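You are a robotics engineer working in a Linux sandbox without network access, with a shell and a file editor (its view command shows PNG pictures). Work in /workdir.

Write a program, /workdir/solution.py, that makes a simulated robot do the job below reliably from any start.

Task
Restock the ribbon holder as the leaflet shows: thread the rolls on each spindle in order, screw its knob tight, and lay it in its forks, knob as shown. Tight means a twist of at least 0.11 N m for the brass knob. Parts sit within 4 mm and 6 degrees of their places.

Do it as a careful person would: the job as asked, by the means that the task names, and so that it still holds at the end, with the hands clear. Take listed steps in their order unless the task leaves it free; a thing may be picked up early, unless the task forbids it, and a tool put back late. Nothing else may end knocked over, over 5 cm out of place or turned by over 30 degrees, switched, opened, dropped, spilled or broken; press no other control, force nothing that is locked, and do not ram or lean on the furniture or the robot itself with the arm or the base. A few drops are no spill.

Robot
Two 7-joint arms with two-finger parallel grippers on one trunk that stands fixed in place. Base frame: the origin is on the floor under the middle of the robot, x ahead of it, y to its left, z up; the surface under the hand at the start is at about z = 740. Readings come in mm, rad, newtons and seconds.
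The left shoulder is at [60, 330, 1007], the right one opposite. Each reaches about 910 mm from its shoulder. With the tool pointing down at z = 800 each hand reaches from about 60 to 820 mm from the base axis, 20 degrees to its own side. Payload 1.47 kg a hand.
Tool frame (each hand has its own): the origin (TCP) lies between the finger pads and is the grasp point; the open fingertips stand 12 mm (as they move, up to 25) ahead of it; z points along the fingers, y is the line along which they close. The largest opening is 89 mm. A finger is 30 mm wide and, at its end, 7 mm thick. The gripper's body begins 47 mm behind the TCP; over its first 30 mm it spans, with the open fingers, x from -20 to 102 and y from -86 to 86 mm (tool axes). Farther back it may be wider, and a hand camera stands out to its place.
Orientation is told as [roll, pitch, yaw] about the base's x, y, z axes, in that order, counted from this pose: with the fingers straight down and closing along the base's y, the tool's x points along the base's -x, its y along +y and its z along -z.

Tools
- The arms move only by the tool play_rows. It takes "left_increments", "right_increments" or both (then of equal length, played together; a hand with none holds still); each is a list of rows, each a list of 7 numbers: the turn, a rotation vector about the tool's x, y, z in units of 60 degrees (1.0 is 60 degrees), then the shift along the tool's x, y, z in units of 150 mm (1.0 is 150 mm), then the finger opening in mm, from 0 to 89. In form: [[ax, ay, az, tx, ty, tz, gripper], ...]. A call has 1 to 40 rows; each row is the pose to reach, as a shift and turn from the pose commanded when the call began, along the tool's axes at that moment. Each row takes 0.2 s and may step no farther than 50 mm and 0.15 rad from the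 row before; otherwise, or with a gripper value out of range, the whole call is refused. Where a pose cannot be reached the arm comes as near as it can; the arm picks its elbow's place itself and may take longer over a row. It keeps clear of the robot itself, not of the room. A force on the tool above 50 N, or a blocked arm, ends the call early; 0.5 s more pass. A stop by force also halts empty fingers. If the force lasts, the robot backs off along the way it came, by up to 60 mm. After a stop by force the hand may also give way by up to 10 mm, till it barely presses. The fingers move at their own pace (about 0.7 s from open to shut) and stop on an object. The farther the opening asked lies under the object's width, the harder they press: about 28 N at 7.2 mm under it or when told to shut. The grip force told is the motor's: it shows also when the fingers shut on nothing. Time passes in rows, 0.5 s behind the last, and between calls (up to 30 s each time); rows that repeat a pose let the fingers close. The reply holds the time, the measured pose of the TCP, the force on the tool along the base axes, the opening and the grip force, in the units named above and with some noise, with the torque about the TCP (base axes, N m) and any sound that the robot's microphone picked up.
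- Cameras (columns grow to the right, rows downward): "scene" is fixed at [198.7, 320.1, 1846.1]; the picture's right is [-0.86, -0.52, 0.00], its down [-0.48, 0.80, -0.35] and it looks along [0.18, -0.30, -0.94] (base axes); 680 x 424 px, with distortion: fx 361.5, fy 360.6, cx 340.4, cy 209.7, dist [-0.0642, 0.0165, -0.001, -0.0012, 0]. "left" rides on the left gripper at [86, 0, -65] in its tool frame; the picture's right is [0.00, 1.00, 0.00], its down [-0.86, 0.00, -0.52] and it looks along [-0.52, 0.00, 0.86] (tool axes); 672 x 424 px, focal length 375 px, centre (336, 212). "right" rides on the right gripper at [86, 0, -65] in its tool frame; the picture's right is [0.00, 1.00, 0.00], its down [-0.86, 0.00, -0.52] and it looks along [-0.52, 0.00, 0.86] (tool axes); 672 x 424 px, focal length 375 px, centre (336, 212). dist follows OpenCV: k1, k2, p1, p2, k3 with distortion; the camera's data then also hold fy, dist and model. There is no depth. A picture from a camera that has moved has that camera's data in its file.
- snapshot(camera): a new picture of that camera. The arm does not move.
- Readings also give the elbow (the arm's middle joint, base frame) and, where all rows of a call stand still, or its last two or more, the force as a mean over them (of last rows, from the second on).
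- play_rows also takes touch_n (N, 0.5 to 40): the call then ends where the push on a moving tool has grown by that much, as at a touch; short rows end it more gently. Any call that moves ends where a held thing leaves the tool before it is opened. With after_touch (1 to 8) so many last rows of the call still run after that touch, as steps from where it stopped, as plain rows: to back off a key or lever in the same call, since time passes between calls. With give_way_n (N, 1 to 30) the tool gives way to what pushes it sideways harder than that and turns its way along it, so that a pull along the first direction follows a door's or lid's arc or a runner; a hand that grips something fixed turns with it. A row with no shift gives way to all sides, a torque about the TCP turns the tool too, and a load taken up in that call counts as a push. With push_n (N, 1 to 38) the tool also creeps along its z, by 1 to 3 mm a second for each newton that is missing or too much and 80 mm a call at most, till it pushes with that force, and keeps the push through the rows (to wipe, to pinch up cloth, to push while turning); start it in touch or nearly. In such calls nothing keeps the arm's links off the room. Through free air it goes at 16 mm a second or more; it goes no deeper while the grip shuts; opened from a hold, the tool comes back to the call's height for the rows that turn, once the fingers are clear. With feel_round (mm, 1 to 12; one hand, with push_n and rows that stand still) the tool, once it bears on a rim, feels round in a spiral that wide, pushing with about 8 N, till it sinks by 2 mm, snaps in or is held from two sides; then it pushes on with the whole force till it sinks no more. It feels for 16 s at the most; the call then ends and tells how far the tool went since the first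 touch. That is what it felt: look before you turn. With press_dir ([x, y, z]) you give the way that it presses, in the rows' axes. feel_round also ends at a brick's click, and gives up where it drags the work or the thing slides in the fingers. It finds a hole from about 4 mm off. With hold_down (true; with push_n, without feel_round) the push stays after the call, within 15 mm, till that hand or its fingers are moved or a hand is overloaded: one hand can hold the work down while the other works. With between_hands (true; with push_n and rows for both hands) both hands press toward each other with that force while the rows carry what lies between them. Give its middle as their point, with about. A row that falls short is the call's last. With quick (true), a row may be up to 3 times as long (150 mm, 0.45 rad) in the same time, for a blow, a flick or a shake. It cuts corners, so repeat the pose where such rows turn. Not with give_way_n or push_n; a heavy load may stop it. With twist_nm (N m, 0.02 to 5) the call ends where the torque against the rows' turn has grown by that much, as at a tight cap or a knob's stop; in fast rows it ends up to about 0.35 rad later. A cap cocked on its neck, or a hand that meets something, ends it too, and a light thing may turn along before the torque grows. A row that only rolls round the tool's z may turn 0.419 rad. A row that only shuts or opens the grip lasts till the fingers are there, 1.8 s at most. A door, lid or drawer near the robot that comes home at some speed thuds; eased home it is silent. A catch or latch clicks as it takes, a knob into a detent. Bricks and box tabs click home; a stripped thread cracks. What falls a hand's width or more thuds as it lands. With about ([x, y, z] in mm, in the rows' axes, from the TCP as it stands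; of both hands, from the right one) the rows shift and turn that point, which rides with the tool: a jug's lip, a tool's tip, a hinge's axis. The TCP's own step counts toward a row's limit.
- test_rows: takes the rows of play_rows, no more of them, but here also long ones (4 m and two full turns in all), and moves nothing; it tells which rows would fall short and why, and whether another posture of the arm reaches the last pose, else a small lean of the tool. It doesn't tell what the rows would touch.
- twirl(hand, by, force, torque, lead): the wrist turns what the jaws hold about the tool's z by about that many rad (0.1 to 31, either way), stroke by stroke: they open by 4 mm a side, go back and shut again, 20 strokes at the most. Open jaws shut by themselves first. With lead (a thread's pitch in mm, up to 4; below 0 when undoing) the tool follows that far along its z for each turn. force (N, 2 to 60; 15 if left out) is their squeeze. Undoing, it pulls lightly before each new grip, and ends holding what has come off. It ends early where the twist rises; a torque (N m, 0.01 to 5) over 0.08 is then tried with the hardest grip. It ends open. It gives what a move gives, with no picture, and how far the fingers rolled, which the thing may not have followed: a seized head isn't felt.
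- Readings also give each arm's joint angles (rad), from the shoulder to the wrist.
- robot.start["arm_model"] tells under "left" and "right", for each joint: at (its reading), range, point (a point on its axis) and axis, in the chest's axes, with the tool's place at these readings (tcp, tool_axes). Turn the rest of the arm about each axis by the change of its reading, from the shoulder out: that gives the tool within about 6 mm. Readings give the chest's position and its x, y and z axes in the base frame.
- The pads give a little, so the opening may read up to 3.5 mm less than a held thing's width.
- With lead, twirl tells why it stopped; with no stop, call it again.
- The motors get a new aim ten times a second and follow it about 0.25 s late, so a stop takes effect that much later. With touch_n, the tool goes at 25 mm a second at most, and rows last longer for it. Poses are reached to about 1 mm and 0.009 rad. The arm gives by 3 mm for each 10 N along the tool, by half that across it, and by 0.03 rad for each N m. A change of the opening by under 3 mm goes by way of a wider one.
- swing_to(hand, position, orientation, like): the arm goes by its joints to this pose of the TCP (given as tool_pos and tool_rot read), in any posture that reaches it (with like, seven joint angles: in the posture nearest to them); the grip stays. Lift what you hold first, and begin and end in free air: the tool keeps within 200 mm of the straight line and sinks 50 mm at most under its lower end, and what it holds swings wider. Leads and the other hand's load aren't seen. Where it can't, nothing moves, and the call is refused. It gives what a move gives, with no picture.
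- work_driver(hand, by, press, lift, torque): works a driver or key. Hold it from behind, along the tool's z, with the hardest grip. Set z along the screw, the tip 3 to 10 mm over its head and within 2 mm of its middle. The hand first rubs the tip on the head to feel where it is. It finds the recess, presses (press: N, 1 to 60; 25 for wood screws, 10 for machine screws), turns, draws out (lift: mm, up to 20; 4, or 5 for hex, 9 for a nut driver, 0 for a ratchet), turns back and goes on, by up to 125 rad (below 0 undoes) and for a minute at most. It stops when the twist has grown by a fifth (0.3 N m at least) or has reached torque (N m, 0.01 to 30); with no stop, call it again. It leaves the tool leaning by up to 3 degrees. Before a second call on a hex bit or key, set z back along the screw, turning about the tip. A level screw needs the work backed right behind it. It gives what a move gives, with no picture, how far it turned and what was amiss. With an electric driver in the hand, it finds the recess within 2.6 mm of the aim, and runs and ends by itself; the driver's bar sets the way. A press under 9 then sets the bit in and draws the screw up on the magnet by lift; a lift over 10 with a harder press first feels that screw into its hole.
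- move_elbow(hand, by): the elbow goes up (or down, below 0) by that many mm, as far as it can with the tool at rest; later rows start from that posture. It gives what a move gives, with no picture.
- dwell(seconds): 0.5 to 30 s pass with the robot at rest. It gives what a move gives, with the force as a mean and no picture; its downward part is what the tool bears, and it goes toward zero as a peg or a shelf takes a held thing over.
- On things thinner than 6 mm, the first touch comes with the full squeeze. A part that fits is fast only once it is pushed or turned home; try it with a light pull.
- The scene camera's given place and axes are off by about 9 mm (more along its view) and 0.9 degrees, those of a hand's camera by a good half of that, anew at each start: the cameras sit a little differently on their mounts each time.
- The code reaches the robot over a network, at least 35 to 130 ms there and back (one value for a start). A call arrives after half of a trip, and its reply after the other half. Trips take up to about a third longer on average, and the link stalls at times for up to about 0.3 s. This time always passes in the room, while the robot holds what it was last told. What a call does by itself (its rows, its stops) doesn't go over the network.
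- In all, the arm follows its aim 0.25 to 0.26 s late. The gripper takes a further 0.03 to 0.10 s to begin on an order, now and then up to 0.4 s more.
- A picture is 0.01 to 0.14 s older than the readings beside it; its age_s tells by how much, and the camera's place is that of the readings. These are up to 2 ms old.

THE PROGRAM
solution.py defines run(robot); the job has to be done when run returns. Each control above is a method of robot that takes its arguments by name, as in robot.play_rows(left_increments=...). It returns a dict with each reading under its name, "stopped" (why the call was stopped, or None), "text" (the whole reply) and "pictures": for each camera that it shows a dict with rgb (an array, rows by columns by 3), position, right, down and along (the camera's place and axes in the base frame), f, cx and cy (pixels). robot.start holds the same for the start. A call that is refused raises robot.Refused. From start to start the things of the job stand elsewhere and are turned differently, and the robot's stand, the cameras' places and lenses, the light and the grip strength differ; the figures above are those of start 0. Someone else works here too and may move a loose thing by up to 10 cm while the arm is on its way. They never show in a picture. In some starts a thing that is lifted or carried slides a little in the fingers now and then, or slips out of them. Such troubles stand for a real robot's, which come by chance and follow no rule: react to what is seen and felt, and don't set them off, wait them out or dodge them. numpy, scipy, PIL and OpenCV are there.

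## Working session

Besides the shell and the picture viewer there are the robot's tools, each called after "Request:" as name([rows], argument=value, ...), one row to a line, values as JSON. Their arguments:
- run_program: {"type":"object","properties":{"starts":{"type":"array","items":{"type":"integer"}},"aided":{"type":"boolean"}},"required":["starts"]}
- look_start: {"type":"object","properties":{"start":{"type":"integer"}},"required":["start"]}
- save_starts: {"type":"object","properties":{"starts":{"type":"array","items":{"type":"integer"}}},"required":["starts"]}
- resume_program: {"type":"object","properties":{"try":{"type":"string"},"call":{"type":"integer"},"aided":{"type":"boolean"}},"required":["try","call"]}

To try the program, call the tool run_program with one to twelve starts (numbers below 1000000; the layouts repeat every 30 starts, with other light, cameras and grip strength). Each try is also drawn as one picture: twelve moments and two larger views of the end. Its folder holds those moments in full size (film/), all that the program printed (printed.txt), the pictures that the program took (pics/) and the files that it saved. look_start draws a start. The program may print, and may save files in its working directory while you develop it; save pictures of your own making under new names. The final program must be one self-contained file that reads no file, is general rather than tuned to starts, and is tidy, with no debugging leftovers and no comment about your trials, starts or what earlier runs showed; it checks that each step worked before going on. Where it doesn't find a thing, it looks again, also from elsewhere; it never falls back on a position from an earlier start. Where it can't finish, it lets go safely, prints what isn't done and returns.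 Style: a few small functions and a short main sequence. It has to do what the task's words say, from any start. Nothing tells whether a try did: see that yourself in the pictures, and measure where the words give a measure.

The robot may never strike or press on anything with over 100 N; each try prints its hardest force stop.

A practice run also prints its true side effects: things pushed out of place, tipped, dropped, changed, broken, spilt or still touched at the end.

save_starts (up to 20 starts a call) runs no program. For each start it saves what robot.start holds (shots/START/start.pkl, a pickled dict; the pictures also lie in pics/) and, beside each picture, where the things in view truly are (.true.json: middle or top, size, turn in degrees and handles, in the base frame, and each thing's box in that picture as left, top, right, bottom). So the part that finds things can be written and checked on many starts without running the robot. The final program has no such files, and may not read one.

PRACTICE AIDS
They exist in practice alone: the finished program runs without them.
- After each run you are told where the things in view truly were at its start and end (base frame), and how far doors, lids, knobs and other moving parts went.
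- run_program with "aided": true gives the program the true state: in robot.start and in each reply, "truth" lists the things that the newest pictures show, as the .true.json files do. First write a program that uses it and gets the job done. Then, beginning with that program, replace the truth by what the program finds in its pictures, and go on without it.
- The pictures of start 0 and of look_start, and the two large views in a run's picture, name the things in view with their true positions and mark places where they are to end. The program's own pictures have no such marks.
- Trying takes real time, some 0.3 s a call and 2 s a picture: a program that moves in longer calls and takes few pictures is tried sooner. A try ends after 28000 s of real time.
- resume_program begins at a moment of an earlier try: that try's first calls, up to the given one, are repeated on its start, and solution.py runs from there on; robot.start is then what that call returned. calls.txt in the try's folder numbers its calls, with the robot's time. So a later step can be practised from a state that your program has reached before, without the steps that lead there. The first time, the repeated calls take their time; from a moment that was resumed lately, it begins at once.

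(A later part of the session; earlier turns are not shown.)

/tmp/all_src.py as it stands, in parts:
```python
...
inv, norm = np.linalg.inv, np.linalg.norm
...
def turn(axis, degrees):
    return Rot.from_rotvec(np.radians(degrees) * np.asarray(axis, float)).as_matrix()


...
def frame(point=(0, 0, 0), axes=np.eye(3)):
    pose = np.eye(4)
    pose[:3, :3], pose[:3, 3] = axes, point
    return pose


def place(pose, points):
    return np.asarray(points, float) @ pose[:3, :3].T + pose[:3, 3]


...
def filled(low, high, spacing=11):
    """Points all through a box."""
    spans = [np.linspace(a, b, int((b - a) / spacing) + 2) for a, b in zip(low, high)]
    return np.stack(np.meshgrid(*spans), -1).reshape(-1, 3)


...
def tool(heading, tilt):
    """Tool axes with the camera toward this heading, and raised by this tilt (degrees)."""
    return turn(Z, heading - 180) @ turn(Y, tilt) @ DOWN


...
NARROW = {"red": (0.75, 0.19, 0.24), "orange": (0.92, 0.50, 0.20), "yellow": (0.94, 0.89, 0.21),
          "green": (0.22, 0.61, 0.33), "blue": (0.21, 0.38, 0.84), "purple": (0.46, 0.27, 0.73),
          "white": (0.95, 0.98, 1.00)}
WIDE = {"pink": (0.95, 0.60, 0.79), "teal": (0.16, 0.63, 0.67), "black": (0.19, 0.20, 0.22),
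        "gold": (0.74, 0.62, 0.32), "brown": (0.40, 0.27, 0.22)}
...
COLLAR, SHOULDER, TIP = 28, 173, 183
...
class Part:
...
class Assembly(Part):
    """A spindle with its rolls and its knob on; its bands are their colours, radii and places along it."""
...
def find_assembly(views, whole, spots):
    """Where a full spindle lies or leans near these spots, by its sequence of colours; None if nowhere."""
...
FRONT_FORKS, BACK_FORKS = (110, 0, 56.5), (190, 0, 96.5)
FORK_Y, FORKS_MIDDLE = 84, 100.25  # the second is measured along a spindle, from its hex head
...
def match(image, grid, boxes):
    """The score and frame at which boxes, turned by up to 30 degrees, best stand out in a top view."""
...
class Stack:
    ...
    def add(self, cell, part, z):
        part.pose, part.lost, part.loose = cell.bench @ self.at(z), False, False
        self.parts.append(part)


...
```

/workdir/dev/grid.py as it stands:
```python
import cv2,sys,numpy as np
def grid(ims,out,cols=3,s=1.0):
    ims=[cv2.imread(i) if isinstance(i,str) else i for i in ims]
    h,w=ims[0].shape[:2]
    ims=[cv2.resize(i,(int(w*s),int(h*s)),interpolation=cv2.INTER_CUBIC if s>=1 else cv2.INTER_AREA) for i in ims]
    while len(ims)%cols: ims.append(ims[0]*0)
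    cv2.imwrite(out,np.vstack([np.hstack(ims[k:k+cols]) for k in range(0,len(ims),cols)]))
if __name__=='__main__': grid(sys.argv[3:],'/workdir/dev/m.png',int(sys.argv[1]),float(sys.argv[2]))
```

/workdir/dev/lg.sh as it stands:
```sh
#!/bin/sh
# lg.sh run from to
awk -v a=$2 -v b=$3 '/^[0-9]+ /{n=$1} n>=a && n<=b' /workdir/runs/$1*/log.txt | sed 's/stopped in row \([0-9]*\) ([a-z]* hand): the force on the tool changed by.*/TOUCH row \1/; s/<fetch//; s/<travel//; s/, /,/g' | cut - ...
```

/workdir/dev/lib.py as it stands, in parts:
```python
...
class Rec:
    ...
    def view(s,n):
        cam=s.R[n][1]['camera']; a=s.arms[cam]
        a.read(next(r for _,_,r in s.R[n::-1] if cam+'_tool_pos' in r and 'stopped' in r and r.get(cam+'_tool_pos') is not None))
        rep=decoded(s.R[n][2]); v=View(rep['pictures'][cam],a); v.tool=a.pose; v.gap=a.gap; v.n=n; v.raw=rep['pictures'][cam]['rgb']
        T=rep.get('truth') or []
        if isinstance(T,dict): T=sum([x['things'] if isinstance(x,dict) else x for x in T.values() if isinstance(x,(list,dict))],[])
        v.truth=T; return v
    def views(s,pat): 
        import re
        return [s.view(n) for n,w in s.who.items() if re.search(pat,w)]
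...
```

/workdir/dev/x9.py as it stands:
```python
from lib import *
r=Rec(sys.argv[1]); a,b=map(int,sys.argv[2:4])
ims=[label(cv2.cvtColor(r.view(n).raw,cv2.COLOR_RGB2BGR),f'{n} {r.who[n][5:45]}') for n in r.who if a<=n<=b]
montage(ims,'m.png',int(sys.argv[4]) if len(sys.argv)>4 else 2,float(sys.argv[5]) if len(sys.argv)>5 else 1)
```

```bash
cd /workdir && dev/lg.sh 019_start72 30 162 230
```

```text
30 snapshot look<confirm<set_aside
    locate knob True (array([529.9,123.8,756.5]),array([0.,0.,1.]))
31 t94 r fly<take<set_aside 8 [529.2,123.8,838.0] F [-0.7,0.0,0.0] gap 48.5 q [0.6,0.8,0.3,1.3,-0.2,1.1,0.9] ez 1178 
32 t97 r move<take<set_aside 7 [530.9,123.9,782.5] F [-0.2,0.4,-0.4] gap 48.5 q [0.6,0.9,0.3,1.3,-0.3,1.0,0.9] ez 1155 
33 snapshot look<take<set_aside
    trace [ 0.7 -0.3  0.   0.   0.   0. ] 0.50 at [530.5 123.5 740. ]
34 t98 r grip<take<set_aside 2 [530.8,123.9,782.6] F [0.7,1.1,0.0] gap 31.5 q [0.6,0.9,0.3,1.3,-0.3,1.0,0.9] ez 1155 
35 t100 r move<take<set_aside 5 [531.1,124.0,808.1] F [0.1,-0.3,-1.0] gap 31.5 q [0.6,0.8,0.3,1.3,-0.2,1.0,0.9] ez 1170 
36 t102 r fly<put_down<set_aside 10 [538.9,-45.2,806.3] F [-0.3,0.0,-1.2] gap 31.5 q [0.3,0.5,0.3,1.9,-0.2,0.8,0.8] ez 1237 
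37 t105 r move<put_down<set_aside 10 [539.6,-45.6,782.4] F [0.2,-0.1,-0.2] gap 31.5 q [0.3,0.6,0.3,1.9,-0.2,0.7,0.8] ez 1229 TOUCH row 10
38 t106 r grip<release<put_down<set_aside 2 [539.6,-45.6,782.4] F [-0.3,-0.1,0.5] gap 46.8 q [0.3,0.6,0.3,1.9,-0.2,0.7,0.8] ez 1229 
39 t108 r move<release<put_down<set_aside 4 [539.2,-46.1,852.7] F [0.5,0.6,-0.4] gap 46.8 q [0.3,0.4,0.3,1.8,-0.1,0.9,0.8] ez 1252 
    plan_fetch spindle left tilt 0 polar [ 385.9  -36.4 -122.     0.     0.    36.4] stretch 334 stopover None
40 t115 r fly<confirm<seat_spindle 35 [230.1,-639.3,1100.9] F [-0.1,1.1,0.4] gap 46.8 q [-0.5,-0.5,-0.4,2.1,-0.2,1.5,-0.0] ez 1291 
41 t121 l fly<confirm<seat_spindle 22 [371.3,145.1,985.0] F [0.2,0.1,0.3] gap 55.8 q [0.2,-0.4,0.3,2.4,0.1,1.2,0.4] ez 1299 
42 snapshot look<confirm<seat_spindle
43 t122 l fly<confirm<seat_spindle 6 [368.6,55.4,985.3] F [0.6,-0.6,0.4] gap 55.8 q [0.2,-0.2,0.5,2.2,0.1,1.1,0.6] ez 1304 
44 snapshot look<confirm<seat_spindle
    locate spindle True (array([370.3, 99.9,831.5]),array([0.,0.,1.]))
    best_trace spindle [ 0.4  0.3  0.   0.   0.  24.5] 0.71 at [370.6 100.2 740. ]
45 t125 l fly<take<seat_spindle 6 [371.3,101.2,970.0] F [0.4,-0.2,-0.5] gap 55.8 q [0.2,-0.3,0.4,2.3,0.1,1.1,0.4] ez 1301 
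46 t129 l move<take<seat_spindle 10 [370.4,100.5,884.3] F [0.2,0.3,0.3] gap 55.8 q [0.2,-0.2,0.4,2.5,0.1,0.8,0.5] ez 1301 
47 t130 l grip<take<seat_spindle 2 [370.9,100.3,884.6] F [-0.9,-0.4,0.5] gap 13.2 q [0.2,-0.2,0.4,2.5,0.1,0.8,0.5] ez 1301 
48 t132 l move<take<seat_spindle 5 [370.8,99.8,909.6] F [0.1,0.6,-2.0] gap 13.0 q [0.2,-0.2,0.4,2.4,0.1,0.9,0.4] ez 1305 
49 snapshot look<take<seat_spindle
    best_trace spindle [ 5.  -4.8  0.   0.   0.  -4.4] 0.35 at [377.   97.5 765. ]
50 t135 l fly<seat_spindle 10 [464.9,178.9,923.2] F [-0.2,0.3,-1.3] gap 13.0 q [0.1,-0.1,0.2,2.3,0.0,1.0,-0.1] ez 1304 
51 t136 l move<insert_hex<seat_spindle 4 [465.6,160.4,915.3] F [0.9,-0.6,5.0] gap 13.0 q [0.2,0.0,0.3,2.2,-0.2,1.0,0.1] ez 1302 
52 t137 l move<settle<insert_hex<seat_spindle 2 [466.1,160.4,915.2] F [0.6,-0.9,6.1] gap 13.0 q [0.2,0.0,0.3,2.2,-0.2,1.0,0.1] ez 1300 
53 t138 l move<settle<insert_hex<seat_spindle 2 [465.6,160.5,915.2] F [0.6,-2.2,9.6] gap 13.0 q [0.2,0.0,0.3,2.2,-0.2,1.0,0.1] ez 1300 
54 t139 l move<settle<insert_hex<seat_spindle 2 [465.8,159.9,915.1] F [2.9,-1.9,13.1] gap 13.0 q [0.2,0.0,0.3,2.2,-0.2,1.0,0.1] ez 1300 
55 t140 l move<settle<insert_hex<seat_spindle 2 [465.6,160.0,914.1] F [2.8,-1.8,15.9] gap 13.0 q [0.2,0.0,0.3,2.2,-0.1,1.0,0.1] ez 1298 
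56 t141 l move<settle<insert_hex<seat_spindle 2 [465.2,160.5,913.9] F [2.5,-1.8,16.7] gap 13.0 q [0.2,0.0,0.3,2.2,-0.1,1.0,0.1] ez 1300 
57 t142 l move<insert_hex<seat_spindle 13 [464.8,161.2,912.0] F [0.3,0.2,-2.0] gap 13.0 q [0.2,0.0,0.3,2.2,-0.1,1.0,0.1] ez 1298 TOUCH row 2
58 t145 l insert_hex<seat_spindle 12 [464.8,178.3,908.2] F [-0.3,0.1,-1.8] gap 13.0 q [0.1,-0.1,0.2,2.3,0.0,0.9,-0.1] ez 1302 
59 t146 l move<insert_hex<seat_spindle 13 [464.8,178.2,901.2] F [-0.4,-1.1,0.5] gap 13.0 q [0.1,-0.0,0.2,2.3,0.0,0.9,-0.1] ez 1300 TOUCH row 6
60 t148 l move<seat_spindle 4 [465.3,179.2,923.8] F [0.1,-0.2,-1.5] gap 13.0 q [0.1,-0.1,0.2,2.3,0.0,1.0,-0.1] ez 1303 
!!! seat_spindle: the hex head did not sink into its socket
61 t150 l fly<put_down<free_hands 9 [363.7,197.4,909.3] F [0.1,-0.3,-1.5] gap 13.0 q [0.2,-0.4,0.2,2.6,0.1,0.9,-0.8] ez 1295 
62 t152 l move<put_down<free_hands 10 [363.3,196.1,897.2] F [-0.1,0.3,-0.2] gap 13.0 q [0.2,-0.4,0.2,2.6,0.1,0.9,-0.8] ez 1299 TOUCH row 6
63 t153 l grip<release<put_down<free_hands 2 [363.3,196.1,897.2] F [-0.3,0.3,-0.7] gap 53.6 q [0.2,-0.4,0.2,2.6,0.1,0.9,-0.8] ez 1299 
64 t155 l move<release<put_down<free_hands 4 [363.1,195.9,967.3] F [0.1,-0.6,-0.1] gap 53.6 q [0.3,-0.5,0.1,2.5,0.1,1.1,-0.8] ez 1288 
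    plan_fetch spindle left tilt 0 polar [ 335.6  -24.7 -122.     0.     0.   -35.3] stretch 288 stopover None
65 t157 l fly<confirm<seat_spindle 5 [403.8,212.3,985.1] F [0.3,-0.8,0.9] gap 55.8 q [0.2,-0.4,0.1,2.4,0.0,1.2,-0.8] ez 1298 
66 snapshot look<confirm<seat_spindle
67 t159 l fly<confirm<seat_spindle 7 [326.1,167.7,984.8] F [-0.1,0.7,0.5] gap 55.8 q [0.3,-0.6,0.2,2.5,0.1,1.2,-0.6] ez 1281 
68 snapshot look<confirm<seat_spindle
    locate spindle True (array([365.3,189.5,831.5]),array([0.,0.,1.]))
    best_trace spindle [ 0.2 -0.2  0.   0.   0.  18.9] 0.69 at [365.5 189.4 740. ]
69 t161 l fly<take<seat_spindle 5 [366.0,188.3,970.0] F [0.0,0.2,-0.2] gap 55.8 q [0.2,-0.5,0.2,2.5,0.1,1.1,-0.7] ez 1295 
70 t165 l move<take<seat_spindle 10 [364.8,190.8,884.8] F [0.0,-0.6,-0.5] gap 55.8 q [0.2,-0.3,0.2,2.6,0.1,0.9,-0.7] ez 1299 
71 t166 l move<settle<take<seat_spindle 2 [365.7,188.5,885.1] F [-0.1,0.6,0.4] gap 55.8 q [0.2,-0.3,0.2,2.6,0.1,0.8,-0.7] ez 1297 
72 t167 l grip<take<seat_spindle 2 [365.7,188.6,885.1] F [-0.3,0.8,0.5] gap 13.1 q [0.2,-0.3,0.2,2.6,0.1,0.8,-0.7] ez 1297 
73 t169 l move<take<seat_spindle 5 [366.0,188.9,910.6] F [0.2,-0.6,-1.4] gap 13.1 q [0.3,-0.4,0.2,2.6,0.1,0.9,-0.7] ez 1298 
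74 snapshot look<take<seat_spindle
    best_trace spindle [-0.5  0.5  0.  -0.   0.   1.6] 0.79 at [365.5 190.1 765.5]
75 t171 l fly<seat_spindle 8 [446.0,176.8,948.3] F [-1.0,1.1,0.0] gap 0.0 q [0.1,-0.2,0.2,2.3,0.0,1.0,-0.2] ez 1305 stopped in row 7 (left hand): the held thing left the tool; the commanded pose is now the measured one
!!! seat_spindle: the spindle slipped out of the fingers
76 t172 l grip<free_hands 2 [446.0,176.2,949.2] F [-0.4,0.0,0.7] gap 44.2 q [0.1,-0.2,0.2,2.3,0.0,1.0,-0.2] ez 1302 
77 t176 l fly<look_at<look_round<stands_in<seat_spindle 15 [399.3,124.9,1016.6] F [0.1,0.7,0.1] gap 44.2 q [0.1,-0.7,0.5,2.6,0.0,0.7,0.6] ez 1267 
78 snapshot look<look_at<look_round<stands_in<seat_spindle
79 t178 l fly<look_at<look_round<stands_in<seat_spindle 8 [399.0,224.6,1015.8] F [-0.2,0.5,-0.7] gap 44.2 q [0.1,-0.8,0.2,2.8,0.0,0.7,0.3] ez 1241 
80 snapshot look<look_at<look_round<stands_in<seat_spindle
    stud_contrast 0.08
81 t180 l fly<look_at<seek<seat_spindle 7 [335.9,176.3,1020.1] F [0.6,0.3,-0.8] gap 44.2 q [0.2,-1.0,0.4,2.8,0.1,0.9,0.5] ez 1199 
82 snapshot look<look_at<seek<seat_spindle
83 t183 l fly<look_at<seek<seat_spindle 10 [443.6,266.9,1021.3] F [0.8,-0.1,-0.1] gap 44.2 q [0.1,-0.7,0.1,2.7,-0.0,0.6,0.2] ez 1267 
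84 snapshot look<look_at<seek<seat_spindle
85 t186 l fly<look_at<seek<seat_spindle 11 [443.6,85.8,1020.0] F [0.0,-0.2,-0.5] gap 44.2 q [0.0,-0.5,0.6,2.4,-0.1,0.6,0.7] ez 1288 
86 snapshot look<look_at<seek<seat_spindle
    locate spindle False (array([444.6,177.1,894.7]),array([0.,0.,1.]))
87 t188 l fly<look_at<tour<seek<seat_spindle 7 [364.3,166.3,1040.8] F [-0.2,-0.3,-0.4] gap 44.2 q [0.1,-0.8,0.6,2.6,-0.0,1.0,0.9] ez 1234 
88 snapshot look<look_at<tour<seek<seat_spindle
89 t192 l fly<look_at<tour<seek<seat_spindle 15 [362.7,365.9,1038.8] F [0.1,0.4,0.8] gap 44.2 q [-0.0,-1.1,0.0,2.8,-0.2,0.9,0.4] ez 1189 
90 snapshot look<look_at<tour<seek<seat_spindle
91 t195 l fly<look_at<tour<seek<seat_spindle 13 [361.9,565.3,1040.0] F [0.4,-0.5,0.4] gap 44.2 q [-0.2,-0.8,-0.5,2.6,-0.3,0.7,-0.1] ez 1241 
92 snapshot look<look_at<tour<seek<seat_spindle
93 t199 l fly<look_at<tour<seek<seat_spindle 19 [633.9,193.8,1041.2] F [-0.3,0.1,0.5] gap 44.2 q [0.5,0.0,-0.3,2.0,0.1,0.6,-0.2] ez 1301 
94 snapshot look<look_at<tour<seek<seat_spindle
95 t202 l fly<look_at<tour<seek<seat_spindle 10 [632.6,393.3,1039.3] F [-0.6,-0.5,0.6] gap 44.2 q [0.3,0.0,-0.5,2.0,0.4,0.7,-0.8] ez 1298 
96 snapshot look<look_at<tour<seek<seat_spindle
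97 t204 l fly<look_at<tour<seek<seat_spindle 9 [633.6,592.2,1040.0] F [-0.7,0.7,-0.5] gap 44.2 q [-0.0,0.3,-0.6,1.6,0.7,1.0,-1.3] ez 1269 
98 snapshot look<look_at<tour<seek<seat_spindle
99 t209 l fly<look_at<tour<seek<seat_spindle 18 [228.7,640.1,1098.9] F [0.6,0.5,-0.8] gap 44.2 q [-0.3,-0.5,-0.6,2.1,-0.3,1.5,0.1] ez 1282 
100 t216 r fly<look_at<tour<seek<seat_spindle 33 [363.7,72.9,1039.4] F [-0.3,1.1,0.6] gap 46.8 q [0.3,0.0,0.8,1.9,-0.6,1.3,1.7] ez 1302 
101 snapshot look<look_at<tour<seek<seat_spindle
102 t218 r fly<look_at<tour<seek<seat_spindle 10 [361.9,-127.7,1039.9] F [1.2,0.2,-0.2] gap 46.8 q [0.4,-0.7,0.4,2.5,-0.3,1.0,1.2] ez 1268 
103 snapshot look<look_at<tour<seek<seat_spindle
104 t222 r fly<look_at<tour<seek<seat_spindle 14 [362.9,-327.1,1041.2] F [1.0,0.4,0.8] gap 46.8 q [0.2,-1.1,-0.0,2.8,-0.4,1.0,0.7] ez 1197 
105 snapshot look<look_at<tour<seek<seat_spindle
106 t227 r fly<look_at<tour<seek<seat_spindle 19 [633.3,45.9,1038.8] F [0.2,0.8,-0.2] gap 46.8 q [0.5,0.4,0.1,1.6,-0.3,0.7,0.4] ez 1263 
107 snapshot look<look_at<tour<seek<seat_spindle
108 t229 r fly<look_at<tour<seek<seat_spindle 9 [632.5,-154.2,1039.8] F [0.5,0.1,0.1] gap 46.8 q [0.2,0.0,0.1,2.0,0.1,0.6,-0.1] ez 1295 
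109 snapshot look<look_at<tour<seek<seat_spindle
110 t232 r fly<look_at<tour<seek<seat_spindle 10 [633.9,-355.1,1040.7] F [-1.0,-0.4,-0.5] gap 46.8 q [0.0,-0.0,-0.1,2.0,0.4,0.7,-0.7] ez 1300 
111 snapshot look<look_at<tour<seek<seat_spindle
    locate spindle True (array([368.2,190.5,831.5]),array([0.,0.,1.]))
    plan_fetch spindle left tilt 0 polar [ 338.4  -24.4 -122.     0.     0.    34.4] stretch 291 stopover None
112 t238 r fly<confirm<seat_spindle 22 [229.4,-638.7,1099.4] F [1.0,-0.7,0.4] gap 46.8 q [-0.5,-0.5,-0.4,2.1,-0.2,1.5,0.0] ez 1291 
113 t243 l fly<confirm<seat_spindle 20 [361.6,235.8,984.8] F [0.2,0.5,0.4] gap 56.0 q [0.2,-0.5,0.1,2.5,0.1,1.2,0.4] ez 1284 
114 snapshot look<confirm<seat_spindle
115 t245 l fly<confirm<seat_spindle 7 [376.4,144.5,984.1] F [-0.4,-0.1,-0.3] gap 56.0 q [0.2,-0.4,0.3,2.3,0.1,1.2,0.6] ez 1298 
116 snapshot look<confirm<seat_spindle
    locate spindle True (array([368.3,190.4,831.5]),array([0.,0.,1.]))
    best_trace spindle [-0.3  0.3  0.   0.   0.  26.5] 0.75 at [367.9 190.8 740. ]
117 t247 l fly<take<seat_spindle 5 [367.3,191.3,970.4] F [0.1,-0.7,0.1] gap 56.0 q [0.2,-0.5,0.2,2.5,0.1,1.1,0.5] ez 1292 
118 t251 l move<take<seat_spindle 10 [368.6,191.0,884.6] F [-0.1,-0.2,0.0] gap 56.0 q [0.2,-0.3,0.2,2.6,0.1,0.8,0.5] ez 1298 
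119 t253 l grip<take<seat_spindle 2 [368.7,190.9,884.7] F [-0.9,0.4,0.5] gap 12.8 q [0.2,-0.3,0.2,2.6,0.1,0.8,0.5] ez 1300 
120 t254 l move<take<seat_spindle 5 [369.7,191.2,910.9] F [0.2,0.3,-2.1] gap 12.8 q [0.2,-0.4,0.2,2.6,0.1,0.9,0.5] ez 1296 
121 snapshot look<take<seat_spindle
    best_trace spindle [-0.3  0.7  0.  -0.  -0.   0.8] 0.77 at [368.7 191.6 766.2]
122 t257 l fly<seat_spindle 8 [469.3,173.2,923.8] F [-0.4,0.1,-1.1] gap 12.8 q [0.2,-0.1,0.1,2.2,0.0,1.0,-0.0] ez 1301 
123 t258 l move<insert_hex<seat_spindle 4 [471.1,154.4,911.7] F [-0.8,-0.7,-1.2] gap 12.8 q [0.3,0.0,0.2,2.2,-0.2,1.0,0.2] ez 1297 
124 t259 l move<settle<insert_hex<seat_spindle 2 [470.7,156.0,912.1] F [-0.6,0.9,-0.8] gap 12.8 q [0.3,0.0,0.2,2.2,-0.2,1.0,0.2] ez 1295 
125 t260 l move<settle<insert_hex<seat_spindle 2 [471.7,155.5,910.9] F [0.1,-0.4,-2.0] gap 12.8 q [0.3,0.0,0.2,2.2,-0.2,1.0,0.2] ez 1298 
126 t261 l move<settle<insert_hex<seat_spindle 2 [470.3,156.4,911.9] F [-1.2,-0.1,-1.9] gap 12.8 q [0.3,0.0,0.2,2.2,-0.2,1.0,0.2] ez 1298 
127 t262 l move<settle<insert_hex<seat_spindle 2 [470.8,155.0,912.6] F [-0.1,0.7,-1.8] gap 12.8 q [0.3,0.0,0.2,2.2,-0.2,1.0,0.2] ez 1296 
128 t265 l move<insert_hex<seat_spindle 13 [470.6,155.6,895.3] F [-0.3,0.4,-1.7] gap 12.8 q [0.3,0.1,0.2,2.2,-0.2,1.0,0.2] ez 1297 
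129 t268 l insert_hex<seat_spindle 12 [470.6,173.5,893.0] F [0.1,-0.4,-1.4] gap 12.8 q [0.2,-0.0,0.1,2.3,-0.0,0.9,0.0] ez 1302 
130 t269 l move<insert_hex<seat_spindle 5 [471.2,173.6,889.2] F [-0.1,-0.4,0.9] gap 12.8 q [0.2,0.0,0.1,2.3,-0.0,0.9,0.0] ez 1298 TOUCH row 4
131 t271 l grip<release<seat_spindle 2 [471.2,173.6,889.2] F [0.3,0.7,-0.4] gap 53.8 q [0.2,-0.0,0.1,2.3,-0.0,0.9,0.0] ez 1298 
132 t272 l move<release<seat_spindle 5 [471.5,173.3,984.3] F [-0.4,0.3,-0.5] gap 53.8 q [0.2,-0.1,0.1,2.1,0.0,1.1,-0.0] ez 1301 
133 t275 l fly<look_at<look_round<stands_in<seat_spindle 12 [400.1,124.6,1017.0] F [-0.1,-1.2,-0.2] gap 53.8 q [0.2,-0.6,0.4,2.6,-0.1,0.7,0.7] ez 1270 
134 snapshot look<look_at<look_round<stands_in<seat_spindle
135 t278 l fly<look_at<look_round<stands_in<seat_spindle 8 [399.7,223.7,1016.2] F [0.6,-0.2,0.4] gap 53.8 q [0.2,-0.8,0.2,2.8,-0.1,0.7,0.4] ez 1243 
136 snapshot look<look_at<look_round<stands_in<seat_spindle
    stud_contrast 0.40
    stud_contrast 0.61
    plan_fetch spindle left tilt 0 polar [ 629.5   -3.4 -122.     0.     0.   -36.6] stretch 567 stopover None
137 t282 l fly<confirm<seat_spindle 17 [712.7,327.5,986.7] F [0.2,-0.3,0.4] gap 56.1 q [0.0,0.7,-0.1,1.0,0.0,1.4,-0.7] ez 1201 
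138 snapshot look<confirm<seat_spindle
139 t284 l fly<confirm<seat_spindle 6 [659.8,258.3,984.5] F [0.3,0.7,0.2] gap 56.1 q [0.1,0.5,-0.0,1.4,0.0,1.3,-0.6] ez 1246 
140 snapshot look<confirm<seat_spindle
    locate spindle True (array([687.3,293.2,831.5]),array([0.,0.,1.]))
    best_trace spindle [ 0.6  0.3  0.   0.   0.  15.6] 0.70 at [688.  293.4 740. ]
141 t286 l fly<take<seat_spindle 5 [687.3,294.4,969.7] F [-0.1,-0.7,0.1] gap 56.1 q [0.1,0.6,-0.1,1.3,0.0,1.3,-0.6] ez 1226 
142 t290 l move<take<seat_spindle 10 [688.3,292.6,885.8] F [-0.7,-0.5,-0.2] gap 56.1 q [0.1,0.6,-0.0,1.4,0.0,1.1,-0.6] ez 1214 
143 t291 l grip<take<seat_spindle 2 [687.8,293.0,886.2] F [1.5,-1.8,0.7] gap 12.6 q [0.1,0.6,-0.0,1.4,0.0,1.1,-0.6] ez 1216 
144 t293 l move<take<seat_spindle 5 [687.9,292.5,911.4] F [0.2,-0.5,-1.1] gap 12.6 q [0.1,0.6,-0.0,1.4,0.0,1.2,-0.6] ez 1222 
145 snapshot look<take<seat_spindle
    best_trace spindle [-0.3 -1.   0.  -0.   0.   0.9] 0.71 at [687.9 292.2 765.2]
146 t297 l fly<seat_spindle 17 [469.8,65.7,924.8] F [0.4,0.2,-2.2] gap 12.6 q [0.4,0.1,0.2,2.1,-0.0,1.0,-0.3] ez 1293 
147 t299 l move<insert_hex<seat_spindle 4 [454.4,54.7,913.7] F [0.8,-0.2,-1.1] gap 12.6 q [0.5,0.1,0.2,2.2,-0.2,0.9,-0.1] ez 1296 
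148 t300 l move<settle<insert_hex<seat_spindle 2 [454.8,56.0,913.8] F [0.6,-0.9,-1.3] gap 12.6 q [0.5,0.1,0.2,2.2,-0.2,0.9,-0.1] ez 1296 
149 t300 l move<settle<insert_hex<seat_spindle 2 [453.9,56.3,913.2] F [-0.8,-0.3,-1.8] gap 12.6 q [0.5,0.1,0.2,2.2,-0.2,0.9,-0.1] ez 1297 
150 t301 l move<settle<insert_hex<seat_spindle 2 [454.6,55.0,913.8] F [-0.5,-0.6,-1.6] gap 12.6 q [0.5,0.1,0.2,2.2,-0.2,0.9,-0.1] ez 1299 
151 t302 l move<settle<insert_hex<seat_spindle 2 [453.7,56.6,913.7] F [-0.1,-0.1,-1.8] gap 12.6 q [0.5,0.0,0.2,2.2,-0.2,0.9,-0.1] ez 1295 
152 t304 l move<insert_hex<seat_spindle 12 [454.2,56.3,905.4] F [0.4,0.1,0.0] gap 12.6 q [0.5,0.1,0.2,2.2,-0.2,0.8,-0.1] ez 1297 TOUCH row 8
153 t307 l insert_hex<seat_spindle 12 [470.0,64.6,901.4] F [0.0,0.9,-1.9] gap 12.6 q [0.4,0.1,0.2,2.1,-0.0,0.9,-0.3] ez 1287 
154 t309 l move<insert_hex<seat_spindle 9 [470.5,64.6,896.2] F [0.2,0.8,0.2] gap 12.6 q [0.4,0.1,0.2,2.1,-0.0,0.9,-0.3] ez 1292 TOUCH row 6
155 t311 l move<seat_spindle 4 [469.2,64.5,924.7] F [-0.6,-0.1,-1.4] gap 12.6 q [0.4,0.1,0.2,2.1,-0.0,1.0,-0.3] ez 1292 
!!! seat_spindle: the hex head did not sink into its socket
156 t313 l fly<put_down<free_hands 7 [364.5,49.9,910.3] F [-0.2,0.2,-2.1] gap 12.6 q [0.5,-0.1,0.3,2.3,0.0,0.9,-0.2] ez 1303 
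157 t315 l move<put_down<free_hands 10 [365.2,48.7,891.9] F [1.0,0.3,-0.2] gap 12.6 q [0.5,-0.1,0.3,2.4,0.0,0.8,-0.2] ez 1305 TOUCH row 9
158 t316 l grip<release<put_down<free_hands 2 [364.9,49.3,891.7] F [0.3,0.2,0.4] gap 54.0 q [0.5,-0.1,0.3,2.4,0.0,0.8,-0.2] ez 1302 
159 t318 l move<release<put_down<free_hands 4 [365.2,48.8,962.0] F [-0.3,0.6,-0.2] gap 54.0 q [0.5,-0.2,0.3,2.3,0.1,1.1,-0.2] ez 1301 
    plan_fetch spindle left tilt 0 polar [ 414.9  -42.7 -122.     0.     0.    -7.3] stretch 361 stopover None
160 t320 l fly<confirm<seat_spindle 5 [399.1,78.3,985.2] F [-0.4,-0.5,-0.6] gap 55.9 q [0.4,-0.2,0.2,2.2,0.0,1.1,-0.3] ez 1303 
161 snapshot look<confirm<seat_spindle
162 t322 l fly<confirm<seat_spindle 7 [330.9,18.9,985.3] F [0.5,0.0,0.1] gap 55.9 q [0.5,-0.2,0.3,2.2,0.1,1.1,-0.1] ez 1305 
```

```bash
cd /workdir/dev && cat > y1.py <<'E'
from lib import *
r=Rec(sys.argv[1]); pat=sys.argv[2]
for n in map(int,sys.argv[3:]):
    v=r.view(n)
    print(n,r.who[n][:40],v.tool[:3,3],'x',v.tool[:3,0].round(2)*100,[{k:t[k] for k in t if k not in('box',)} for t in v.truth if pat in t['name']])
E
python3 y1.py 019_start72 spindle 44 49 66 74 145 161; ./lg.sh 019_start69 30 50; python3 x9.py 019_start72 49 49 1
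```

```text
44 look<confirm<fetch<seat_spindle [368.6  55.4 985.3] x [100.  -0.   0.] [{'name': 'silver spindle', 'centre': [371.0, 100.0, 831.0], 'size': [40.0, 46.0, 183.0], 'yaw': 54.0, 'tilt': 0, 'foot_top_z': [740.0, 923.0]}, {'name': 'silver spindle', 'centre': [688.0, 293.0, 831.0], 'size': [40.0, 46.0, 183.0], 'yaw': -134.0, 'tilt': 0, 'foot_top_z': [740.0, 923.0]}]
49 look<take<fetch<seat_spindle [370.8  99.8 909.6] x [100. -10.  -0.] [{'name': 'silver spindle', 'centre': [371.0, 100.0, 840.0], 'size': [40.0, 46.0, 183.0], 'yaw': 50.0, 'tilt': 0, 'foot_top_z': [749.0, 932.0]}, {'name': 'silver spindle', 'centre': [688.0, 293.0, 831.0], 'size': [40.0, 46.0, 183.0], 'yaw': -134.0, 'tilt': 0, 'foot_top_z': [740.0, 923.0]}]
66 look<confirm<fetch<seat_spindle [403.8 212.3 985.1] x [ 50. -87.   0.] [{'name': 'silver spindle', 'centre': [366.0, 189.0, 831.0], 'size': [40.0, 46.0, 183.0], 'yaw': -10.0, 'tilt': 0, 'foot_top_z': [740.0, 923.0]}, {'name': 'silver spindle', 'centre': [688.0, 293.0, 831.0], 'size': [40.0, 46.0, 183.0], 'yaw': -134.0, 'tilt': 0, 'foot_top_z': [740.0, 923.0]}]
74 look<take<fetch<seat_spindle [366.  188.9 910.6] x [ 48. -88.  -0.] [{'name': 'silver spindle', 'centre': [366.0, 189.0, 857.0], 'size': [40.0, 46.0, 183.0], 'yaw': -10.0, 'tilt': 0, 'foot_top_z': [766.0, 949.0]}, {'name': 'silver spindle', 'centre': [688.0, 293.0, 831.0], 'size': [40.0, 46.0, 183.0], 'yaw': -134.0, 'tilt': 0, 'foot_top_z': [740.0, 923.0]}]
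145 look<take<fetch<seat_spindle [687.9 292.5 911.4] x [ 82. -57.   1.] [{'name': 'silver spindle', 'centre': [470.0, 175.0, 835.0], 'size': [40.0, 46.0, 183.0], 'yaw': -31.0, 'tilt': 0, 'foot_top_z': [744.0, 927.0]}, {'name': 'silver spindle', 'centre': [688.0, 292.0, 857.0], 'size': [40.0, 46.0, 183.0], 'yaw': -134.0, 'tilt': 0, 'foot_top_z': [765.0, 948.0]}]
161 look<confirm<fetch<seat_spindle [399.1  78.3 985.2] x [ 64. -77.  -0.] [{'name': 'silver spindle', 'centre': [470.0, 175.0, 835.0], 'size': [40.0, 46.0, 183.0], 'yaw': -31.0, 'tilt': 0, 'foot_top_z': [744.0, 927.0]}, {'name': 'silver spindle', 'centre': [365.0, 48.0, 831.0], 'size': [40.0, 46.0, 183.0], 'yaw': -152.0, 'tilt': 0, 'foot_top_z': [740.0, 923.0]}]
30 t96 l fly<confirm<seat_spindle 6 [475.5,204.3,986.1] F [-0.1,-0.5,0.3] gap 56.1 q [0.1,-0.1,0.2,2.1,0.0,1.1,0.6] ez 1301 
31 snapshot look<confirm<seat_spindle
    locate spindle True (array([458.2,246.5,831.5]),array([0.,0.,1.]))
    best_trace spindle [ 0.1  0.9  0.   0.   0.  36.3] 0.74 at [458.3 247.4 740. ]
32 t98 l fly<take<seat_spindle 5 [455.9,247.9,970.2] F [-0.7,-0.1,-0.1] gap 56.1 q [0.0,-0.2,0.2,2.3,0.0,1.1,0.5] ez 1307 
33 t102 l move<take<seat_spindle 10 [460.9,247.2,886.2] F [-0.3,0.9,-0.6] gap 56.1 q [0.0,-0.1,0.2,2.4,0.0,0.8,0.5] ez 1304 
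34 t103 l move<settle<take<seat_spindle 2 [458.0,246.8,883.8] F [0.5,-0.2,0.1] gap 56.1 q [0.0,-0.1,0.2,2.4,0.0,0.8,0.5] ez 1304 
35 t104 l grip<take<seat_spindle 2 [458.1,246.8,883.9] F [0.6,-0.9,-1.0] gap 13.2 q [0.0,-0.1,0.2,2.4,0.0,0.8,0.5] ez 1304 
36 t106 l move<take<seat_spindle 5 [457.8,247.2,908.9] F [-0.2,0.5,-1.5] gap 13.2 q [0.0,-0.1,0.2,2.4,0.0,0.9,0.5] ez 1306 
37 snapshot look<take<seat_spindle
    best_trace spindle [ 0.5 -0.1  0.   0.   0.  65.6] 0.60 at [458.2 247.9 765. ]
38 t108 l fly<seat_spindle 9 [518.5,173.9,923.7] F [-0.5,-0.1,-1.1] gap 13.2 q [0.1,0.1,0.2,2.1,-0.0,1.0,-0.1] ez 1293 
39 t110 l move<insert_hex<seat_spindle 4 [521.4,157.1,911.3] F [-0.2,1.6,-1.5] gap 13.2 q [0.2,0.2,0.2,2.0,-0.2,1.0,0.1] ez 1288 
40 t111 l move<settle<insert_hex<seat_spindle 2 [519.0,156.3,910.8] F [0.4,0.7,-1.3] gap 13.2 q [0.2,0.2,0.2,2.0,-0.2,1.0,0.1] ez 1288 
41 t112 l move<settle<insert_hex<seat_spindle 2 [519.8,156.9,911.2] F [0.5,0.0,-1.6] gap 13.2 q [0.2,0.2,0.2,2.0,-0.2,1.0,0.1] ez 1289 
42 t114 l move<insert_hex<seat_spindle 12 [518.8,157.6,897.3] F [0.0,-0.1,-0.2] gap 13.2 q [0.2,0.2,0.2,2.0,-0.2,1.0,0.1] ez 1287 TOUCH row 11
43 t118 l insert_hex<seat_spindle 12 [519.8,173.5,897.8] F [0.1,0.5,3.5] gap 13.2 q [0.1,0.1,0.2,2.1,-0.0,0.9,-0.1] ez 1292 
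44 t119 l move<insert_hex<seat_spindle 8 [519.8,173.5,897.3] F [0.6,1.0,-1.4] gap 13.2 q [0.1,0.1,0.2,2.1,-0.0,0.9,-0.1] ez 1292 TOUCH row 3
45 t120 l move<seat_spindle 4 [519.4,174.4,922.9] F [0.3,0.0,-2.0] gap 13.2 q [0.1,0.1,0.2,2.1,-0.0,1.0,-0.1] ez 1291 
!!! seat_spindle: the hex head did not sink into its socket
46 t122 l fly<put_down<free_hands 6 [413.1,191.2,907.4] F [-0.5,-0.5,-0.7] gap 13.2 q [0.1,-0.2,0.2,2.5,0.1,0.9,-0.1] ez 1304 
47 t125 l move<put_down<free_hands 10 [415.2,190.0,884.1] F [-0.4,-0.4,-1.0] gap 13.2 q [0.1,-0.2,0.2,2.5,0.1,0.8,-0.1] ez 1303 
48 t126 l grip<release<put_down<free_hands 2 [415.3,190.0,884.1] F [0.4,0.4,-0.1] gap 54.7 q [0.1,-0.2,0.2,2.5,0.1,0.8,-0.1] ez 1303 
49 t127 l move<release<put_down<free_hands 4 [414.0,188.8,954.2] F [0.1,0.3,0.0] gap 54.7 q [0.1,-0.3,0.2,2.4,0.1,1.0,-0.1] ez 1301 
    plan_fetch spindle left tilt 0 polar [ 381.9  -21.5 -122.1    0.     0.    -8.3] stretch 330 stopover None
50 t129 l fly<confirm<seat_spindle 6 [438.0,228.3,987.0] F [-0.3,0.1,0.7] gap 55.4 q [0.1,-0.3,0.1,2.3,0.0,1.2,-0.3] ez 1303 
```

```bash
cd /workdir/dev && cat > y2.py <<'E'
from lib import *
import re
for d in sorted(glob.glob('/workdir/runs/01[789]_start*')):
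    run=os.path.basename(d); r=Rec(run); L=r.log
    for i,l in enumerate(L):
        if re.match(r'\d+ snapshot look<take<fetch<seat',l):
            n=int(l.split()[0]); v=r.view(n)
            m=max(k for k in r.who if k<n)
            pre=[x for x in L[:i] if 'best_trace spindle' in x][-1]
            T=[t for t in v.truth if 'spindle' in t['name'] and norm(np.array(t['centre'][:2])-v.tool[:2,3])<12]
            T0=[t for t in r.view(m).truth if 'spindle' in t['name'] and norm(np.array(t['centre'][:2])-v.tool[:2,3])<12]
            print(run,n,'pre',pre[23:],'|',T0 and (T0[0]['centre'][:2],T0[0]['yaw']%60),'post',L[i+1][23:],'|',T and (T[0]['centre'][:2],T[0]['foot_top_z'][0],T[0]['yaw']%60), v.tool[:2,3])
E
python3 y2.py
```

```text
Traceback (most recent call last):
  File "/workdir/dev/y2.py", line 9, in <module>
    pre=[x for x in L[:i] if 'best_trace spindle' in x][-1]
        ~~~~~~~~~~~~~~~~~~~~~~~~~~~~~~~~~~~~~~~~~~~~~~~^^^^
IndexError: list index out of range
```

```bash
cd /workdir/dev && sed -i 's/01\[789\]/01[89]/' y2.py && python3 y2.py
```

```text
018_start40 47 pre [ -0.3   0.4   0.    0.    0.  -26. ] 0.83 at [414.1 -64.2 740. ] | ([414.0, -64.0], 4.0) post [-1.   0.2  0.   0.   0.   0.7] 0.79 at [412.8 -64.2 765.2] | ([414.0, -64.0], 765.0, 4.0) [414.6 -64.5]
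018_start40 68 pre [-0.1  0.2  0.   0.   0.  19.6] 0.80 at [665.5 264.6 740. ] | ([665.0, 264.0], 50.0) post [-0.3  0.5  0.   0.   0.   0.5] 0.79 at [664.6 264.4 764.4] | ([664.0, 264.0], 765.0, 50.0) [664.6 264.4]
018_start41 57 pre [ -0.4  -0.2   0.    0.    0.  -26.2] 0.69 at [ 663.6 -148.   740. ] | ([663.0, -147.0], 2.0) post [ 0.1 -0.8  0.  -0.  -0.  -1.1] 0.77 at [ 662.9 -147.6  766.9] | ([663.0, -147.0], 767.0, 2.0) [ 662.3 -147. ]
018_start42 47 pre [ 0.6  0.7  0.   0.   0.  23.6] 0.86 at [371.  100.3 740. ] | ([371.0, 100.0], 54.0) post [-0.5 -0.5  0.  -0.  -0.   1. ] 0.83 at [371.  100.4 765.2] | ([372.0, 100.0], 765.0, 54.0) [367.3  98.3]
018_start42 70 pre [ 0.6 -0.1  0.   0.   0.  16.6] 0.74 at [688.9 293.3 740. ] | ([688.0, 293.0], 46.0) post [-0.1 -0.1  0.  -0.   0.  -0.1] 0.73 at [689.  293.2 764.4] | ([689.0, 293.0], 765.0, 46.0) [688.6 293.5]
018_start43 42 pre [ 0.1  1.3  0.   0.   0.  17.7] 0.70 at [483.  178.8 740. ] | ([484.0, 178.0], 48.0) post [-0.3  1.   0.   0.   0.   2.9] 0.71 at [482.6 179.8 764.5] | ([484.0, 179.0], 765.0, 48.0) [484.  179.4]
018_start43 63 pre [ 0.7  1.2  0.   0.   0.  12.4] 0.69 at [483.9 182.6 740. ] | ([485.0, 182.0], 42.0) post [-0.6  0.3  0.   0.   0.   4.1] 0.58 at [483.8 182.7 765.8] | ([485.0, 182.0], 766.0, 42.0) [483.9 181.5]
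019_start34 55 pre [-0.3  0.6  0.   0.   0.  -4.5] 0.74 at [694.7 261.3 740. ] | ([694.0, 263.0], 26.0) post [-0.8 -0.4  0.   0.  -0.   1.2] 0.75 at [694.2 260.2 764. ] | ([694.0, 261.0], 764.0, 26.0) [695.4 260.1]
019_start34 78 pre [-0.2 -0.6  0.   0.   0.  49.8] 0.81 at [ 583.3 -251.5  740. ] | ([582.0, -251.0], 20.0) post [ 0.6  0.7  0.  -0.   0.   1.4] 0.81 at [ 582.7 -250.9  763.6] | ([582.0, -250.0], 763.0, 20.0) [ 580.1 -249.6]
019_start45 34 pre [ -0.1   0.7   0.    0.    0.  -13.8] 0.71 at [551.1 209.3 740. ] | ([551.0, 209.0], 16.0) post [-0.1  0.   0.  -0.  -0.  -0. ] 0.83 at [550.3 209.2 765. ] | ([550.0, 209.0], 765.0, 16.0) [549.4 208.5]
019_start45 73 pre [0.8 0.5 0.  0.  0.  0.4] 0.71 at [462.2  46.6 740. ] | ([463.0, 47.0], 30.0) post [-0.3 -0.9  0.  -0.  -0.   0.3] 0.79 at [462.7  46.7 764.3] | ([463.0, 48.0], 764.0, 30.0) [463.6  48.4]
019_start50 51 pre [-0.2  0.2  0.   0.   0.  29.9] 0.69 at [619.2 230.6 740. ] | ([619.0, 230.0], 59.0) post [-0.8  0.7  0.   0.   0.  -0.2] 0.58 at [617.6 230.8 764.5] | ([619.0, 230.0], 765.0, 59.0) [619.2 229.7]
019_start50 71 pre [ 0.6  0.2  0.   0.   0.  -0.5] 0.75 at [477.    9.7 740. ] | ([476.0, 9.0], 30.0) post [-1.2  0.5  0.   0.  -0.   1.1] 0.75 at [475.5  10.2 766.2] | ([476.0, 9.0], 766.0, 30.0) [476.3   9.1]
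019_start54 38 pre [-0.6  1.1  0.   0.   0.  -1. ] 0.81 at [707.7 456.9 740. ] | ([708.0, 456.0], 29.0) post [ 0.1  0.3  0.   0.  -0.  -0.4] 0.88 at [708.  457.  765.6] | ([708.0, 456.0], 765.0, 29.0) [704.3 453.1]
019_start54 60 pre [-0.3  1.5  0.   0.   0.  28.7] 0.84 at [781.8  -6.7 740. ] | ([782.0, -7.0], 59.0) post [0.1 0.6 0.  0.  0.  1.1] 0.75 at [782.8  -6.9 765.7] | ([783.0, -7.0], 766.0, 59.0) [773.   -3.6]
019_start54 73 pre [-0.5  0.6  0.   0.   0.   9.2] 0.67 at [416.6 238.9 740. ] | ([416.0, 238.0], 39.0) post [-0.4  0.9 -0.  -0.  -0.   0.1] 0.75 at [415.1 240.4 765.1] | ([415.0, 240.0], 765.0, 39.0) [415.4 239.9]
019_start56 36 pre [0.6 0.9 0.  0.  0.  9.5] 0.62 at [432.2 201.4 740. ] | ([433.0, 208.0], 40.0) post [-0.4  0.2  0.   0.   0.  -0. ] 0.58 at [430.7 202.4 763.7] | ([436.0, 203.0], 766.0, 39.0) [432.1 202.2]
019_start56 56 pre [ 0.1  0.   0.   0.   0.  28.2] 0.79 at [ 537.7 -109.9  740. ] | ([539.0, -111.0], 58.0) post [-0.   0.4  0.   0.   0.  -0.4] 0.83 at [ 538.5 -110.8  763.5] | ([539.0, -112.0], 763.0, 58.0) [ 535.  -110.5]
019_start68 65 pre [-0.3  0.1  0.   0.   0.   7.1] 0.76 at [ 410.9 -220.5  740. ] | ([410.0, -220.0], 37.0) post [-0.4  1.1  0.  -0.  -0.   1.5] 0.81 at [ 412.7 -220.2  763.9] | ([412.0, -220.0], 764.0, 37.0) [ 412.5 -220.5]
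019_start68 89 pre [-0.2  0.7  0.   0.   0.  56.4] 0.84 at [ 435.1 -422.9  740. ] | ([434.0, -423.0], 26.0) post [ 0.5  1.1  0.   0.   0.  58.8] 0.56 at [ 434.6 -421.9  766.1] | ([434.0, -423.0], 766.0, 26.0) [ 434.3 -422.7]
019_start69 37 pre [ 0.1  0.9  0.   0.   0.  36.3] 0.74 at [458.3 247.4 740. ] | ([459.0, 247.0], 8.0) post [ 0.5 -0.1  0.   0.   0.  65.6] 0.60 at [458.2 247.9 765. ] | ([459.0, 247.0], 765.0, 8.0) [457.8 247.2]
019_start69 59 pre [-0.5  0.5  0.   0.   0.  55.1] 0.73 at [415.2 191.1 740. ] | ([416.0, 191.0], 27.0) post [ 0.3 -1.2  0.  -0.  -0.   1.5] 0.46 at [415.9 189.  764.9] | ([415.0, 189.0], 765.0, 27.0) [415.1 189.4]
019_start69 83 pre [ 0.4  0.1  0.   0.   0.  19.4] 0.62 at [ 620.7 -279.7  740. ] | ([621.0, -278.0], 50.0) post [ 0.1  0.9 -0.   0.  -0.  60. ] 0.54 at [ 618.8 -280.5  765.6] | ([619.0, -280.0], 765.0, 50.0) [ 619.7 -281.2]
019_start72 49 pre [ 0.4  0.3  0.   0.   0.  24.5] 0.71 at [370.6 100.2 740. ] | ([371.0, 100.0], 54.0) post [ 5.  -4.8  0.   0.   0.  -4.4] 0.35 at [377.   97.5 765. ] | ([371.0, 100.0], 749.0, 50.0) [370.8  99.8]
019_start72 74 pre [ 0.2 -0.2  0.   0.   0.  18.9] 0.69 at [365.5 189.4 740. ] | ([366.0, 189.0], 50.0) post [-0.5  0.5  0.  -0.   0.   1.6] 0.79 at [365.5 190.1 765.5] | ([366.0, 189.0], 766.0, 50.0) [366.  188.9]
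019_start72 121 pre [-0.3  0.3  0.   0.   0.  26.5] 0.75 at [367.9 190.8 740. ] | ([368.0, 191.0], 57.0) post [-0.3  0.7  0.  -0.  -0.   0.8] 0.77 at [368.7 191.6 766.2] | ([369.0, 191.0], 766.0, 57.0) [369.7 191.2]
019_start72 145 pre [ 0.6  0.3  0.   0.   0.  15.6] 0.70 at [688.  293.4 740. ] | ([688.0, 293.0], 46.0) post [-0.3 -1.   0.  -0.   0.   0.9] 0.71 at [687.9 292.2 765.2] | ([688.0, 292.0], 765.0, 46.0) [687.9 292.5]
019_start72 168 pre [-0.1  0.5  0.   0.   0.  56.6] 0.75 at [365.2  48.5 740. ] | ([365.0, 48.0], 28.0) post [-0.3  0.1  0.  -0.  -0.   1.2] 0.77 at [365.7  48.8 764.8] | ([366.0, 48.0], 765.0, 28.0) [365.2  48.9]
```

```bash
cd /workdir/dev && cat > y3.py <<'E'
from lib import *
import lib
o=lib.assembly_support
def sp(*a):
    global last,maps; s=o(*a); last=s.max(); maps=a[0]; return s
lib.assembly_support=sp
for d in sorted(glob.glob('/workdir/runs/01[89]_start*')):
    run=os.path.basename(d); r=Rec(run); V=r.views('lies_in_forks')
    for k,(a,b) in enumerate(zip(V[::2],V[1::2])):
        wide=place(inv(a.arm.bench),a.tool[:3,3])[0]>100
        W=Assembly([Part(n) for n in (WIDE if wide else NARROW)],frame()); F=BACK_FORKS if wide else FRONT_FORKS
        want=a.arm.bench@frame(np.add(F,FORKS_MIDDLE*Y),turn(X,90)); W.pose=want
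        P=find_assembly([a,b],W,place(a.arm.bench,filled((F[0]-110,-120,0),(F[0]+110,120,0),5)))
        ends=np.outer([COLLAR, SHOULDER], Z)
        g=np.r_[W.middle,want[:3,2]]
        G=g+np.array([[0,0,0,0,0,0],[0,0,20,0,0,0],[20,0,0,0,0,0],[0,12,0,0,0,0],[0,0,10,0,0,.14],[0,0,10,0,0,-.14]])
        print(run,a.n,'wide' if wide else 'narr',None if P is None else (place(P,ends)-place(want,ends)).ravel(),round(float(last),2),(100*o(maps,W,G)).astype(int),flush=True)
E
python3 y3.py
```

```text
018_start40 246 narr [-0.4  2.2 -0.2 -1.   2.2 -0.3] 0.96 [87 46 29 47 64 55]
018_start40 272 narr [ 0.3 -2.8  0.8  1.5 -2.7 -2.7] 0.95 [73 33 25 25 45 67]
018_start40 299 narr [-0.6 -4.3  2.2  0.6 -4.2 -2.3] 0.9 [70 28 24 20 42 56]
018_start41 251 narr [-0.1 -0.5 -1.6  0.3 -0.5 -0.3] 0.97 [96 40 33 48 54 71]
018_start41 285 narr [ 1.6 -0.6 -1.4  1.5 -0.6  0.4] 0.97 [79 49 31 40 54 72]
018_start41 301 narr [ 0.6 -0.7  0.1  0.1 -0.7 -0. ] 0.96 [93 40 31 44 49 72]
018_start41 317 narr [-0.9 -1.8 -0.3  0.5 -1.8 -0.9] 0.97 [77 40 26 26 43 70]
018_start43 219 narr [ 0.6 -0.  -2.8  1.7 -0.  -3.9] 0.96 [87 48 27 44 56 63]
018_start43 250 narr [-0.1 -0.1 -3.7  0.  -0.1 -2.8] 0.96 [89 41 28 46 49 69]
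019_start34 246 narr [ 1.4 -0.5 -0.   1.3 -0.5 -1.9] 0.95 [82 53 26 41 54 72]
019_start34 406 wide [ 2.6 -0.2 -9.7  1.3  0.1 -0.8] 0.92 [84 50 28 51 62 73]
019_start34 422 wide [ 32.1 -19.2 -58.4  -2.9   4.3  12.5] 0.84 [35 23 23 39 27 28]
019_start45 260 narr [-0.3  0.1  0.7 -0.5  0.2 -2. ] 0.93 [89 42 28 48 56 67]
019_start45 382 wide [ 1.   1.5 -9.1  1.3  1.6 -2.3] 0.9 [81 44 31 54 59 64]
019_start50 233 narr [-0.  -1.4 -0.2  1.3 -1.4 -1.3] 0.97 [83 42 25 34 51 70]
019_start50 350 wide [ 0.6  1.1 -2.6  1.2  1.1 -0.6] 0.95 [86 54 31 52 68 72]
019_start54 233 narr [ 0.8  0.2 -0.2  0.8  0.2  0.1] 0.98 [91 46 30 47 60 68]
019_start54 358 wide [ 0.2  1.8 -3.   0.1  1.8  0.3] 0.95 [91 46 33 54 61 75]
019_start56 212 narr [-1.7 -0.1  0.4 -1.4 -0.1 -0.6] 0.97 [79 50 28 40 48 71]
019_start56 339 wide [-0.3  0.1 -2.6  0.4  0.1 -1.7] 0.95 [91 46 32 53 62 74]
019_start68 268 narr [ 0.7  0.3 -1.5  1.4  0.3 -2.5] 0.98 [88 50 28 45 55 68]
019_start68 403 wide [-1.1  2.7 -1.9 -0.5  2.7 -2. ] 0.92 [78 48 26 49 61 66]
019_start69 258 narr [ 0.3  0.4 -4.2  0.7  0.4 -5.2] 0.98 [87 41 27 47 53 60]
019_start69 389 wide [  0.8  -0.5 -10.6   1.   -0.3  -5.1] 0.92 [83 45 32 46 51 69]
019_start69 405 wide [-1.8  0.7 -5.8 -1.3  0.7 -3.9] 0.93 [73 49 31 39 52 69]
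019_start72 324 narr [-1.1 -0.4 -0.3 -0.2 -0.4 -1.2] 0.97 [89 49 30 45 54 73]
019_start72 453 wide [-0.8  2.3 -2.7 -0.6  2.3 -0.4] 0.95 [86 48 31 52 62 74]
```

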